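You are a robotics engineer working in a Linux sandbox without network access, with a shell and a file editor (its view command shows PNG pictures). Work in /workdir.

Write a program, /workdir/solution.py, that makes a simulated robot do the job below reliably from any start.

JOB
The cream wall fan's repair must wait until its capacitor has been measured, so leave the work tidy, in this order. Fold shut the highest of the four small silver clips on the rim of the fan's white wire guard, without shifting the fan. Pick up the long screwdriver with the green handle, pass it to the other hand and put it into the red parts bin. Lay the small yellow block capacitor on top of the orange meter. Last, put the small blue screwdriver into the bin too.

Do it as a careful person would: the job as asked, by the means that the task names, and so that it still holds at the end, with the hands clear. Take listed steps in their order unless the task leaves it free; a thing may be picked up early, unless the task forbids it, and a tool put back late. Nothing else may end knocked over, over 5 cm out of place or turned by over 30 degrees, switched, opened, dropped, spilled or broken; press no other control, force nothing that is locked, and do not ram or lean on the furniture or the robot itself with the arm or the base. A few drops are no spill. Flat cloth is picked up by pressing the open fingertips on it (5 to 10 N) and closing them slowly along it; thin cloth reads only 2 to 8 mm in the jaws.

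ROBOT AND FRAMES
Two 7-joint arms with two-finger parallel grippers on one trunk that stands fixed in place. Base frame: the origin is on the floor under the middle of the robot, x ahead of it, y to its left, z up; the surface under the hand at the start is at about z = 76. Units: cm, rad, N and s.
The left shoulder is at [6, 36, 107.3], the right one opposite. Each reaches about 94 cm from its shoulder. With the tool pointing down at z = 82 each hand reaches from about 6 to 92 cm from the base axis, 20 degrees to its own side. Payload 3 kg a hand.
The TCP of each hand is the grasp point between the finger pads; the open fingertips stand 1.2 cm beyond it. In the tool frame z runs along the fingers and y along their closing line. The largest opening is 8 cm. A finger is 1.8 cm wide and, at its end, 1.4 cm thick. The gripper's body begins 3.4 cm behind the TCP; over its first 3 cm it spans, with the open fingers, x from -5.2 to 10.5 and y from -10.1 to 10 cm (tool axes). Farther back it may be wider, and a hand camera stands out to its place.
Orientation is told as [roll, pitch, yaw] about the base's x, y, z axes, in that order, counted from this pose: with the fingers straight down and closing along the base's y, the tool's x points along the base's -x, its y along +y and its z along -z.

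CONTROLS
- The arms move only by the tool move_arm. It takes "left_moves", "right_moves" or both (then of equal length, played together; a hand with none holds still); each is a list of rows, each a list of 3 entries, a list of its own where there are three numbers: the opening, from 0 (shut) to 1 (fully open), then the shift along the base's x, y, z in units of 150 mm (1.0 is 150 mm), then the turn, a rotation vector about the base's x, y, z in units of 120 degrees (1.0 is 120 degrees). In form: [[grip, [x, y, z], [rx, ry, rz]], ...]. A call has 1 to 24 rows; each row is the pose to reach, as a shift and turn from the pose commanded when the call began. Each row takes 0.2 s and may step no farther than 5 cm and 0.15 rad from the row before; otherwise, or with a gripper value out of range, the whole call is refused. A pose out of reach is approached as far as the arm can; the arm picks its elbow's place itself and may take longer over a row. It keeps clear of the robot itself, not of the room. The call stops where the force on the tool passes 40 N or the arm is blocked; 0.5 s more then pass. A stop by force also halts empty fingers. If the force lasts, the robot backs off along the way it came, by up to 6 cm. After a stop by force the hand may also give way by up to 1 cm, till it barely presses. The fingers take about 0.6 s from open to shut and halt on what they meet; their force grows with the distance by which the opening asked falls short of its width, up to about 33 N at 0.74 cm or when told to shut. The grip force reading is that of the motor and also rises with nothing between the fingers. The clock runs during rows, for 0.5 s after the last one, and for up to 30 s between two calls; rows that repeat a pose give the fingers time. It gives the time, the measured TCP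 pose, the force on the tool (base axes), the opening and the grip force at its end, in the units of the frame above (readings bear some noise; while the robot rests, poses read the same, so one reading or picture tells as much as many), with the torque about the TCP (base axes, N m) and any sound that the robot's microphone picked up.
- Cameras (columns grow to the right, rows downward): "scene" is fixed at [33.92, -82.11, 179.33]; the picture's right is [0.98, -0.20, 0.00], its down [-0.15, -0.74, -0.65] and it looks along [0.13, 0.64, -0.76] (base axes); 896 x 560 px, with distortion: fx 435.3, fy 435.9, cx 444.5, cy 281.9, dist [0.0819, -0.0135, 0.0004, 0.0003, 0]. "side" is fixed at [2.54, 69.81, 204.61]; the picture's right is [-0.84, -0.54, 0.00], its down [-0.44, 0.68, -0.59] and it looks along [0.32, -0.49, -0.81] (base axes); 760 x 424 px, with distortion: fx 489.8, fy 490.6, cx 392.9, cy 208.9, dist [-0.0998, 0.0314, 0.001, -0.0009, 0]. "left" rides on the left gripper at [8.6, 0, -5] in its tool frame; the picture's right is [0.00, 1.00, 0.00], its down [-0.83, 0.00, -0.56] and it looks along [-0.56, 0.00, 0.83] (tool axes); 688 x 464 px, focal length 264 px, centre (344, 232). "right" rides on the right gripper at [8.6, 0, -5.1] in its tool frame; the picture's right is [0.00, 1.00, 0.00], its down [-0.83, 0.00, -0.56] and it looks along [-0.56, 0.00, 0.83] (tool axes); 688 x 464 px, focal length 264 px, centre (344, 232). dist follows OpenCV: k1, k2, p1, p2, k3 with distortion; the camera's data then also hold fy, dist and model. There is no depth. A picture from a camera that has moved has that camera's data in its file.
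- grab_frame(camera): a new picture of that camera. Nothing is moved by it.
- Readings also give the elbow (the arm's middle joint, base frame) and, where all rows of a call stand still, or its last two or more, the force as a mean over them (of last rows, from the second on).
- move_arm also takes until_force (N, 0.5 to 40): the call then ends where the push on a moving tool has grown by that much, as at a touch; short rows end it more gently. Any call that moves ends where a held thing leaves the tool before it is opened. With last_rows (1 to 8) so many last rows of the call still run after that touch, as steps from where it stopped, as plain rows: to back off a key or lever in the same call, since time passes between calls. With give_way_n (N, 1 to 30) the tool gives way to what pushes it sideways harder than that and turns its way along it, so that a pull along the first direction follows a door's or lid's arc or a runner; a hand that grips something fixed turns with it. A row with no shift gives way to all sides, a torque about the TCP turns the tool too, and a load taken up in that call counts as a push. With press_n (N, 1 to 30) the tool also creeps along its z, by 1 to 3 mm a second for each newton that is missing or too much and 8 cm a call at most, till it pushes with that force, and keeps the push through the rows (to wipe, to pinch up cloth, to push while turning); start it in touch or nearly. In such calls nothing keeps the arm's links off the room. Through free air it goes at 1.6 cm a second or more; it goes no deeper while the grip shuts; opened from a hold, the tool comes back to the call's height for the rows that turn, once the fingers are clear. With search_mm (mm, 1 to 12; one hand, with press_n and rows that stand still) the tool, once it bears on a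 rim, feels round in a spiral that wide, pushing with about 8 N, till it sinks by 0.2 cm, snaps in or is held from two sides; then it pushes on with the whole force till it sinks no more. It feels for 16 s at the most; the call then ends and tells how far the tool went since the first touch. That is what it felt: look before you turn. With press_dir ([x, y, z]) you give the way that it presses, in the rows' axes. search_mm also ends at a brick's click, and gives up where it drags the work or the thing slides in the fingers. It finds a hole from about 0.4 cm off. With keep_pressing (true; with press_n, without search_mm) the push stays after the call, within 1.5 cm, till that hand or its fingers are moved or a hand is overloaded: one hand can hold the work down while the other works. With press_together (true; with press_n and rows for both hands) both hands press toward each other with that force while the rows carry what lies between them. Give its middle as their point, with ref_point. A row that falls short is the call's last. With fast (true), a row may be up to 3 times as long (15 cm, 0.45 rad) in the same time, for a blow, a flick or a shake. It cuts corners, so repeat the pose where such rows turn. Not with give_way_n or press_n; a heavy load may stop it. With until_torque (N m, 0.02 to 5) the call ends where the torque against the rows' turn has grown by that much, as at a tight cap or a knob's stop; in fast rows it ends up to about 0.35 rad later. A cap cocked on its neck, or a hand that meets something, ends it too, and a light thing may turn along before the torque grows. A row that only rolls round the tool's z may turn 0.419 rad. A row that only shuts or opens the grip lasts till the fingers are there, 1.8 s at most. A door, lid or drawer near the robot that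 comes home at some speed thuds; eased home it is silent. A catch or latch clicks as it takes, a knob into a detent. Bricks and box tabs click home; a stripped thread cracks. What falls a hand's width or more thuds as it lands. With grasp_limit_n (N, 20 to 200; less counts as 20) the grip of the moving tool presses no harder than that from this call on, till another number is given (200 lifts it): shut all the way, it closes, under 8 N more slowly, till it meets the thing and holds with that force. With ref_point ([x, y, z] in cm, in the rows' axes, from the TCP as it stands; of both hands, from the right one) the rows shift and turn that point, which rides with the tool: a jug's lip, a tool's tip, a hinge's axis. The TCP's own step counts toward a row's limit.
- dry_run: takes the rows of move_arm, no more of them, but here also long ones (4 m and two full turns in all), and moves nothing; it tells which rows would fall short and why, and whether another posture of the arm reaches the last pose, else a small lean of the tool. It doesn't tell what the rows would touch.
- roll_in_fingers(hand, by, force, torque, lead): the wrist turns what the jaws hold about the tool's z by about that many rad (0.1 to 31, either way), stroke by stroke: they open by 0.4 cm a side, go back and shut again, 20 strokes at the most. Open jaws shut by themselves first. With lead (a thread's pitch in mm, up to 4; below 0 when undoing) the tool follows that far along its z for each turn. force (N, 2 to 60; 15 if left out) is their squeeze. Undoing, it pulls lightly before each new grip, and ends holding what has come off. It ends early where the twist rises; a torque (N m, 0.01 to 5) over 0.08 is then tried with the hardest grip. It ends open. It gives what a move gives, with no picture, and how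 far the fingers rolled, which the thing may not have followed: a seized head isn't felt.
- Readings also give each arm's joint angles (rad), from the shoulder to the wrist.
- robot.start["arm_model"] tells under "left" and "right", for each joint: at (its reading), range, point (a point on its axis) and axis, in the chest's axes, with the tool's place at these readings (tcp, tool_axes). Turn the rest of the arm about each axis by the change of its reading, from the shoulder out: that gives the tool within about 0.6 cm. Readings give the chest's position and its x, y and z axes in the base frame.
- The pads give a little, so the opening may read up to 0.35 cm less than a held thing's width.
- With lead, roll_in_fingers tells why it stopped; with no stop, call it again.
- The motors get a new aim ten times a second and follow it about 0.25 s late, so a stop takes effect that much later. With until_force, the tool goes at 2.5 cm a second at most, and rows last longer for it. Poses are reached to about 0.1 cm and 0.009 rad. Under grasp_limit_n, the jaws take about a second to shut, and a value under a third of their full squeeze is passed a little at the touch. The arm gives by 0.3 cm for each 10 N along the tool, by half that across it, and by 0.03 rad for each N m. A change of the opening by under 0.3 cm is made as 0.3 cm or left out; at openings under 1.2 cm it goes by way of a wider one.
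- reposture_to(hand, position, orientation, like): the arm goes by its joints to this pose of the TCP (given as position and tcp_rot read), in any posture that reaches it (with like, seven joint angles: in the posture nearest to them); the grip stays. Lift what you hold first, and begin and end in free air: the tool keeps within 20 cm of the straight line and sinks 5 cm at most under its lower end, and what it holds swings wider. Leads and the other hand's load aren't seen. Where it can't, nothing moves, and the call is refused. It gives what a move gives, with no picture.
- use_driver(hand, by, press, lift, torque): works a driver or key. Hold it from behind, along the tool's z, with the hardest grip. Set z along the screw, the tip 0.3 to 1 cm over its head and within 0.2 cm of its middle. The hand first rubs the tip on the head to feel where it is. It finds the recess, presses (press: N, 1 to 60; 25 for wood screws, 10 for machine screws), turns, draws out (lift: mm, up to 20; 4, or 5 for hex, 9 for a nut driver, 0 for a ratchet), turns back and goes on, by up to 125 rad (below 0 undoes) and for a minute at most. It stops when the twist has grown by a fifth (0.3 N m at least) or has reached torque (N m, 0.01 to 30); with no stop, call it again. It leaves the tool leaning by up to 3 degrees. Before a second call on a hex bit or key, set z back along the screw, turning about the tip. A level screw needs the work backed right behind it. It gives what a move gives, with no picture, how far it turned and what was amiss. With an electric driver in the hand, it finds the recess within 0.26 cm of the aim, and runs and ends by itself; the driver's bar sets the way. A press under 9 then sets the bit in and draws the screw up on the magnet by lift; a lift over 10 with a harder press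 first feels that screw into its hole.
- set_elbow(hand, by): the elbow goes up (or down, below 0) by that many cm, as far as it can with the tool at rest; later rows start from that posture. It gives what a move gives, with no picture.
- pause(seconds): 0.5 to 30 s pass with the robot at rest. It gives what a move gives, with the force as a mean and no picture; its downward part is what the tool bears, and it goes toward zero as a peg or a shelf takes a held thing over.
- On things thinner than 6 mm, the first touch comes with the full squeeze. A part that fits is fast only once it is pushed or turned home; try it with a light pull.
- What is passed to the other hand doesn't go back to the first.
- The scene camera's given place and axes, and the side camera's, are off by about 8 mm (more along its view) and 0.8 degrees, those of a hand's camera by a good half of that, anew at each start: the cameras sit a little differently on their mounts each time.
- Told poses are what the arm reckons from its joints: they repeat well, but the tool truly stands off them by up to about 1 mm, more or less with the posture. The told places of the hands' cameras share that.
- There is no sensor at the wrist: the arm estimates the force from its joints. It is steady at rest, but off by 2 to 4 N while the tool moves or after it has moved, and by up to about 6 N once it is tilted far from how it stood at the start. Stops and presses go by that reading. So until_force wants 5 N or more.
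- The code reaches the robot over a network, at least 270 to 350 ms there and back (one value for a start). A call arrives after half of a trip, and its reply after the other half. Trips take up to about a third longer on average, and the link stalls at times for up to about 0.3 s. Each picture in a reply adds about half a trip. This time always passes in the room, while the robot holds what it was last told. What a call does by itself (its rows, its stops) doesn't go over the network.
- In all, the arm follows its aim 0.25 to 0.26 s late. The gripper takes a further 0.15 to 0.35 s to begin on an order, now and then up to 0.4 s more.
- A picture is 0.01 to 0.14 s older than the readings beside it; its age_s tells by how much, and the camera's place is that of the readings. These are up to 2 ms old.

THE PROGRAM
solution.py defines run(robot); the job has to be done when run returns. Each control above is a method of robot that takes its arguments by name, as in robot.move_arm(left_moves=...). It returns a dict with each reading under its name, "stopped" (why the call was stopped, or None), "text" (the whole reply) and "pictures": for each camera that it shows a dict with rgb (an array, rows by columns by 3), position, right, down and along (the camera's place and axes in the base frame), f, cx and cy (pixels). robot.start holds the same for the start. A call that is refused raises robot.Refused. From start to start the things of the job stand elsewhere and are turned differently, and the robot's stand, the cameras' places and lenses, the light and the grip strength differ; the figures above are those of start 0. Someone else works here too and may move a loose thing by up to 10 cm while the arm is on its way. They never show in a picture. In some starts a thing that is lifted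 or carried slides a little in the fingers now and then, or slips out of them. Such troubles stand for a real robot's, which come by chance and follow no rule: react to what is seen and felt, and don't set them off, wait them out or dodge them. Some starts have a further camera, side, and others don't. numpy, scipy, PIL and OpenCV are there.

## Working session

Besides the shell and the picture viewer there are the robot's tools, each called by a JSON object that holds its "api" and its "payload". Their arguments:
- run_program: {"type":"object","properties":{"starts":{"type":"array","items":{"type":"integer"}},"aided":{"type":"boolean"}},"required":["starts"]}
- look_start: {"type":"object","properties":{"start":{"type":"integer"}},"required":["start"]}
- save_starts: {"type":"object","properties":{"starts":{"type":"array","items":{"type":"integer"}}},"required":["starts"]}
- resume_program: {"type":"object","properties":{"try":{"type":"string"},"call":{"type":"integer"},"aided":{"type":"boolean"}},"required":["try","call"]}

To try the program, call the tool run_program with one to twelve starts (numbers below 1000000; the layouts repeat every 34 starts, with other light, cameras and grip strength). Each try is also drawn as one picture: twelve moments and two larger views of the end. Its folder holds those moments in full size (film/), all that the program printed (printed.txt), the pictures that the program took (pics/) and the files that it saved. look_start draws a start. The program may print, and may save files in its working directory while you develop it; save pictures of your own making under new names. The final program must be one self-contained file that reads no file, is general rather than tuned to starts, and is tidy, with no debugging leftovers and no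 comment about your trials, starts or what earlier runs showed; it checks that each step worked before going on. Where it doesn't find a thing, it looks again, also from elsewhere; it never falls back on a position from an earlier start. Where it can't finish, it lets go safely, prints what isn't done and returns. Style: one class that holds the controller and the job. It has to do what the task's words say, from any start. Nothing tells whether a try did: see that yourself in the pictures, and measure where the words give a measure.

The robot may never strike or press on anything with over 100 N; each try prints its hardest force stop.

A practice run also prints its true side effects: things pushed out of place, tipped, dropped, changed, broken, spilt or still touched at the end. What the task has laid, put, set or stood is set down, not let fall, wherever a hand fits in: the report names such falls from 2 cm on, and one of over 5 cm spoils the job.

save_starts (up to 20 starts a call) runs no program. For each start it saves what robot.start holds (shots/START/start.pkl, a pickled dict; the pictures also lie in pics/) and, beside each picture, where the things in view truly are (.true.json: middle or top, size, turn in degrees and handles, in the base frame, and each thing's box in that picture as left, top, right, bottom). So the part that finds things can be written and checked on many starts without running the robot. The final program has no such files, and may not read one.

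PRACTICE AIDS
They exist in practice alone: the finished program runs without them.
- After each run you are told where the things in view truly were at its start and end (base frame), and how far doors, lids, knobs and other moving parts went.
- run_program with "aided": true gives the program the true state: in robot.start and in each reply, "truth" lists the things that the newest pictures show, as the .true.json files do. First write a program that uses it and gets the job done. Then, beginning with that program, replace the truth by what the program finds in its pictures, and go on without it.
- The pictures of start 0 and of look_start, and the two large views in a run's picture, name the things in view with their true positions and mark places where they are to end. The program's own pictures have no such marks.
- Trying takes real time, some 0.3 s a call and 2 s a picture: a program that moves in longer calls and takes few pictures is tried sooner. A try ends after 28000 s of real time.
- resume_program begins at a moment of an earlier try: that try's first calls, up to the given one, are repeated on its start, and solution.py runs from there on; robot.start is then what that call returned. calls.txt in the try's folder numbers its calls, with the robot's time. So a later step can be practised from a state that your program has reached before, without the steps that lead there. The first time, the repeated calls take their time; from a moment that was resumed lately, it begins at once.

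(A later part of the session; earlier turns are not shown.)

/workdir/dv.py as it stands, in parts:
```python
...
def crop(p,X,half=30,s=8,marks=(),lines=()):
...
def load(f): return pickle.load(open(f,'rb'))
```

View /workdir/v/ends50.png

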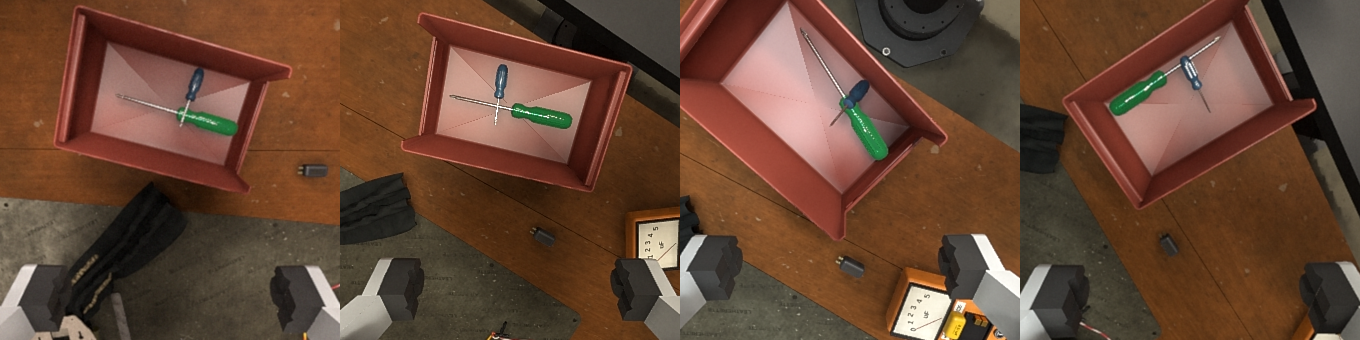

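```bash
cd /workdir && python3 - <<'E'
import glob,os
from PIL import Image, ImageDraw
rows=[]
for s,c in ((237,84),(238,84),(239,83),(235,None),(233,None)):
    calls=[l.split() for l in open(f'runs/050_start{s}/calls.txt')]
    g=[int(l[0]) for l in calls if l[3]=='grab_frame']
    fs=sorted(f for f in glob.glob(f'runs/050_start{s}/pics/*.png') if not os.path.basename(f).startswith('000'))
    if c is None:
        pairs=[k for k in g if k+1 in g and k>60]
        c=pairs[1]
    f=fs[g.index(c)]
    print(s,c,f,len(g),len(fs))
    im=Image.open(f).convert('RGB').crop((194,64,494,464)); ImageDraw.Draw(im).text((4,4),str(s),fill='yellow'); rows.append(im)
W=Image.new('RGB',(300*len(rows),400))
for i,im in enumerate(rows): W.paste(im,(300*i,0))
W.save('v/hold50.png')
E
```

```text
237 84 runs/050_start237/pics/108_left.png 45 45
238 84 runs/050_start238/pics/108_left.png 48 48
239 83 runs/050_start239/pics/107_left.png 42 42
235 84 runs/050_start235/pics/107_left.png 45 45
233 81 runs/050_start233/pics/103_left.png 42 42
```

View /workdir/v/hold50.png

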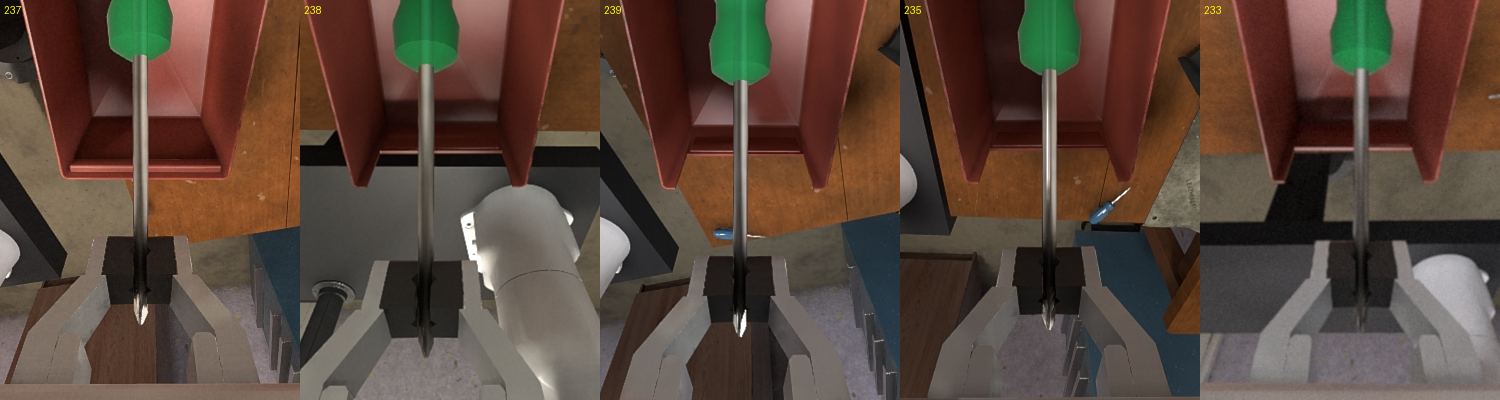

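```bash
cd /workdir && cat > solution.py <<'E'
def run(robot):
    s = robot.start
    print(s["stopped"])
    print({k: s[k] for k in ("clock", "left_position", "left_wrist_force", "left_grip_width", "left_finger_force")})
    print([l for l in s["text"].split("\n") if "heard" in l or "left the" in l or "stopp" in l])
E
```

```text
(no output)
```

{"api": "resume_program", "payload": {"try": "050_start237", "call": 86}}

```text
start 237: the program ran to its end; ended at 255 s after 0 calls; force stops 0; side effects: none; picture: runs/051_start237/film.png
truly, at the start (base frame, cm): upper loop-side guard clip middle [93.3, 37.7, 106.0], turned to 80.0 degrees (shut 0.0, open 80.0); green screwdriver middle [98.2, -15.2, 77.4], turned 11.0 degrees; odds bin middle [46.5, -5.9, 82.2], turned 166.0 degrees; old capacitor middle [52.4, 16.3, 76.9], turned -114.0 degrees; capacitor meter middle [63.7, 27.0, 78.3], turned -166.0 degrees; small blue screwdriver middle [39.5, -28.4, 76.8], turned 90.0 degrees; meter test key middle [61.9, 34.0, 79.8], slid to -0.0 (shut 0.0, open 0.2)
truly, at the end (base frame, cm): upper loop-side guard clip middle [94.2, 37.9, 106.3], turned to 0.1 degrees (shut 0.0, open 80.0); green screwdriver middle [43.4, -3.5, 77.6], turned -119.0 degrees; odds bin middle [46.4, -6.1, 82.2], turned 166.0 degrees; old capacitor middle [52.4, 16.3, 76.9], turned -114.0 degrees; capacitor meter middle [63.7, 27.0, 78.3], turned -166.0 degrees; small blue screwdriver middle [39.5, -28.4, 76.8], turned 90.0 degrees; new black capacitor middle [65.0, 9.6, 76.9], turned -90.0 degrees
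truly, parts that move: upper loop-side guard clip turns from 0 (shut) to 80 (open) degrees: 80 at the start, 0.1 to 80 on the way, 0.1 at the end; meter test key slides from 0 (shut) to 2 (open) mm: -0 at the start, -0 to -0 on the way, -0 at the end; fan head turns from 0 (shut) to 35 (open) degrees: 0.1 at the start, 0.1 to 0.1 on the way, 0.1 at the end; fan rotor turns from 0 (shut) to 360 (open) degrees: -0 at the start, -0.1 to -0 on the way, -0.1 at the end; fan tilt joint turns from 0 (shut) to 25 (open) degrees: -0 at the start, -0 to -0 on the way, -0 at the end; upper neck-side guard clip turns from 0 (shut) to 80 (open) degrees: 80 at the start, 80 to 80 on the way, 80 at the end; lower neck-side guard clip turns from 0 (shut) to 80 (open) degrees: 80 at the start, 80 to 80 on the way, 80 at the end; fan speed knob turns from 0 (shut) to 135 (open) degrees: 0 at the start, 0 to 0 on the way, 0 at the end
stopped in row 11 (left hand): the held thing left the tool; the commanded pose is now the measured one
{'clock': 254.7, 'left_position': [45.1, -11.36, 96.64], 'left_wrist_force': [1.7, -0.7, 2.2], 'left_grip_width': 0.0, 'left_finger_force': 22.6}
['heard: thud', 'stopped in row 11 (left hand): the held thing left the tool; the commanded pose is now the measured one']
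```

{"api": "resume_program", "payload": {"try": "050_start238", "call": 86}}

```text
start 238: the program ran to its end; ended at 250 s after 0 calls; force stops 0; side effects: none; picture: runs/052_start238/film.png
truly, at the start (base frame, cm): upper loop-side guard clip middle [78.3, 22.6, 106.0], turned to 80.0 degrees (shut 0.0, open 80.0); green screwdriver middle [83.2, -30.3, 77.4], turned 11.0 degrees; odds bin middle [35.5, -23.6, 82.2], turned -90.0 degrees; old capacitor middle [45.2, 2.3, 76.9], turned 146.0 degrees; capacitor meter middle [30.5, 23.3, 78.3], turned -54.0 degrees; small blue screwdriver middle [47.1, -53.8, 76.8], turned 56.0 degrees
truly, at the end (base frame, cm): upper loop-side guard clip middle [79.3, 22.9, 106.3], turned to 0.1 degrees (shut 0.0, open 80.0); green screwdriver middle [35.4, -28.7, 77.6], turned -179.0 degrees; odds bin middle [35.2, -23.6, 82.2], turned -89.0 degrees; old capacitor middle [45.2, 2.3, 76.9], turned 146.0 degrees; capacitor meter middle [30.5, 23.3, 78.3], turned -54.0 degrees; small blue screwdriver middle [47.1, -53.8, 76.8], turned 56.0 degrees; new black capacitor middle [50.0, -5.4, 76.9], turned -90.0 degrees
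truly, parts that move: upper loop-side guard clip turns from 0 (shut) to 80 (open) degrees: 80 at the start, 0.1 to 80 on the way, 0.1 at the end; fan head turns from 0 (shut) to 35 (open) degrees: 0.1 at the start, 0.1 to 0.1 on the way, 0.1 at the end; pliers handle turns from 0 (shut) to 32 (open) degrees: 0.2 at the start, 0.2 to 0.2 on the way, 0.2 at the end; meter test key slides from 0 (shut) to 2 (open) mm: -0 at the start, -0 to -0 on the way, -0 at the end; fan rotor turns from 0 (shut) to 360 (open) degrees: -0 at the start, -0 to -0 on the way, -0 at the end; fan tilt joint turns from 0 (shut) to 25 (open) degrees: -0 at the start, -0 to -0 on the way, -0 at the end; upper neck-side guard clip turns from 0 (shut) to 80 (open) degrees: 80 at the start, 80 to 80 on the way, 80 at the end; fan speed knob turns from 0 (shut) to 135 (open) degrees: 0 at the start, 0 to 0 on the way, 0 at the end
stopped in row 16 (left hand): the held thing left the tool; the commanded pose is now the measured one
{'clock': 249.4, 'left_position': [29.89, -23.72, 94.41], 'left_wrist_force': [-0.4, -0.2, 1.2], 'left_grip_width': 0.0, 'left_finger_force': 27.2}
['heard: thud', 'stopped in row 16 (left hand): the held thing left the tool; the commanded pose is now the measured one']
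```

```bash
cd /workdir && cp final_v3.py solution.py && cmp solution.py runs/050_start238/solution.py && echo restored; python3 - <<'E'
import json
for s in (237,238):
    print(s, json.load(open(f'runs/050_start{s}/pics/108_left.json'))['position'])
E
```

```text
restored
237 [47.19, -2.97, 107.06]
238 [38.48, -23.67, 107.13]
```

```bash
cd /workdir && cmp solution.py final_v3.py && cmp solution.py runs/049_start222/solution.py && python3 -m py_compile solution.py && echo "same file as in runs 049 and 050"; grep -c '^class ' solution.py; grep -n -E "open\(|pickle|truth|json|imwrite|print\(" solution.py; cat runs/049_start*/printed.txt runs/050_start*/printed.txt | sort | uniq -c | sort -rn | cut -c1-170
```

```text
same file as in runs 049 and 050
1
1202:                print(f"Trying to {title}: {trouble}.")
1222:        print("Not done: " + "; ".join(title for title, *_ in steps) + "." if steps else "All done.")
     23 All done.
      5 Trying to put the blue screwdriver in the bin: the blue was not found.
      4 Trying to pass the green screwdriver over and put it in the bin: the green left the right hand.
      4 Trying to pass the green screwdriver over and put it in the bin: the green left the left hand.
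      3 Trying to lay the capacitor on the meter: the capacitor is not where it was seen.
      2 Trying to put the blue screwdriver in the bin: the blue left the right hand.
      1 Trying to put the blue screwdriver in the bin: the blue was not seen at the bin.
      1 Trying to put the blue screwdriver in the bin: the blue is not where it was seen.
      1 Trying to lay the capacitor on the meter: the right arm found no way.
      1 Trying to lay the capacitor on the meter: the capacitor left the right hand.
      1 Trying to lay the capacitor on the meter: the capacitor left the left hand.
      1 Not done: put the blue screwdriver in the bin.
```

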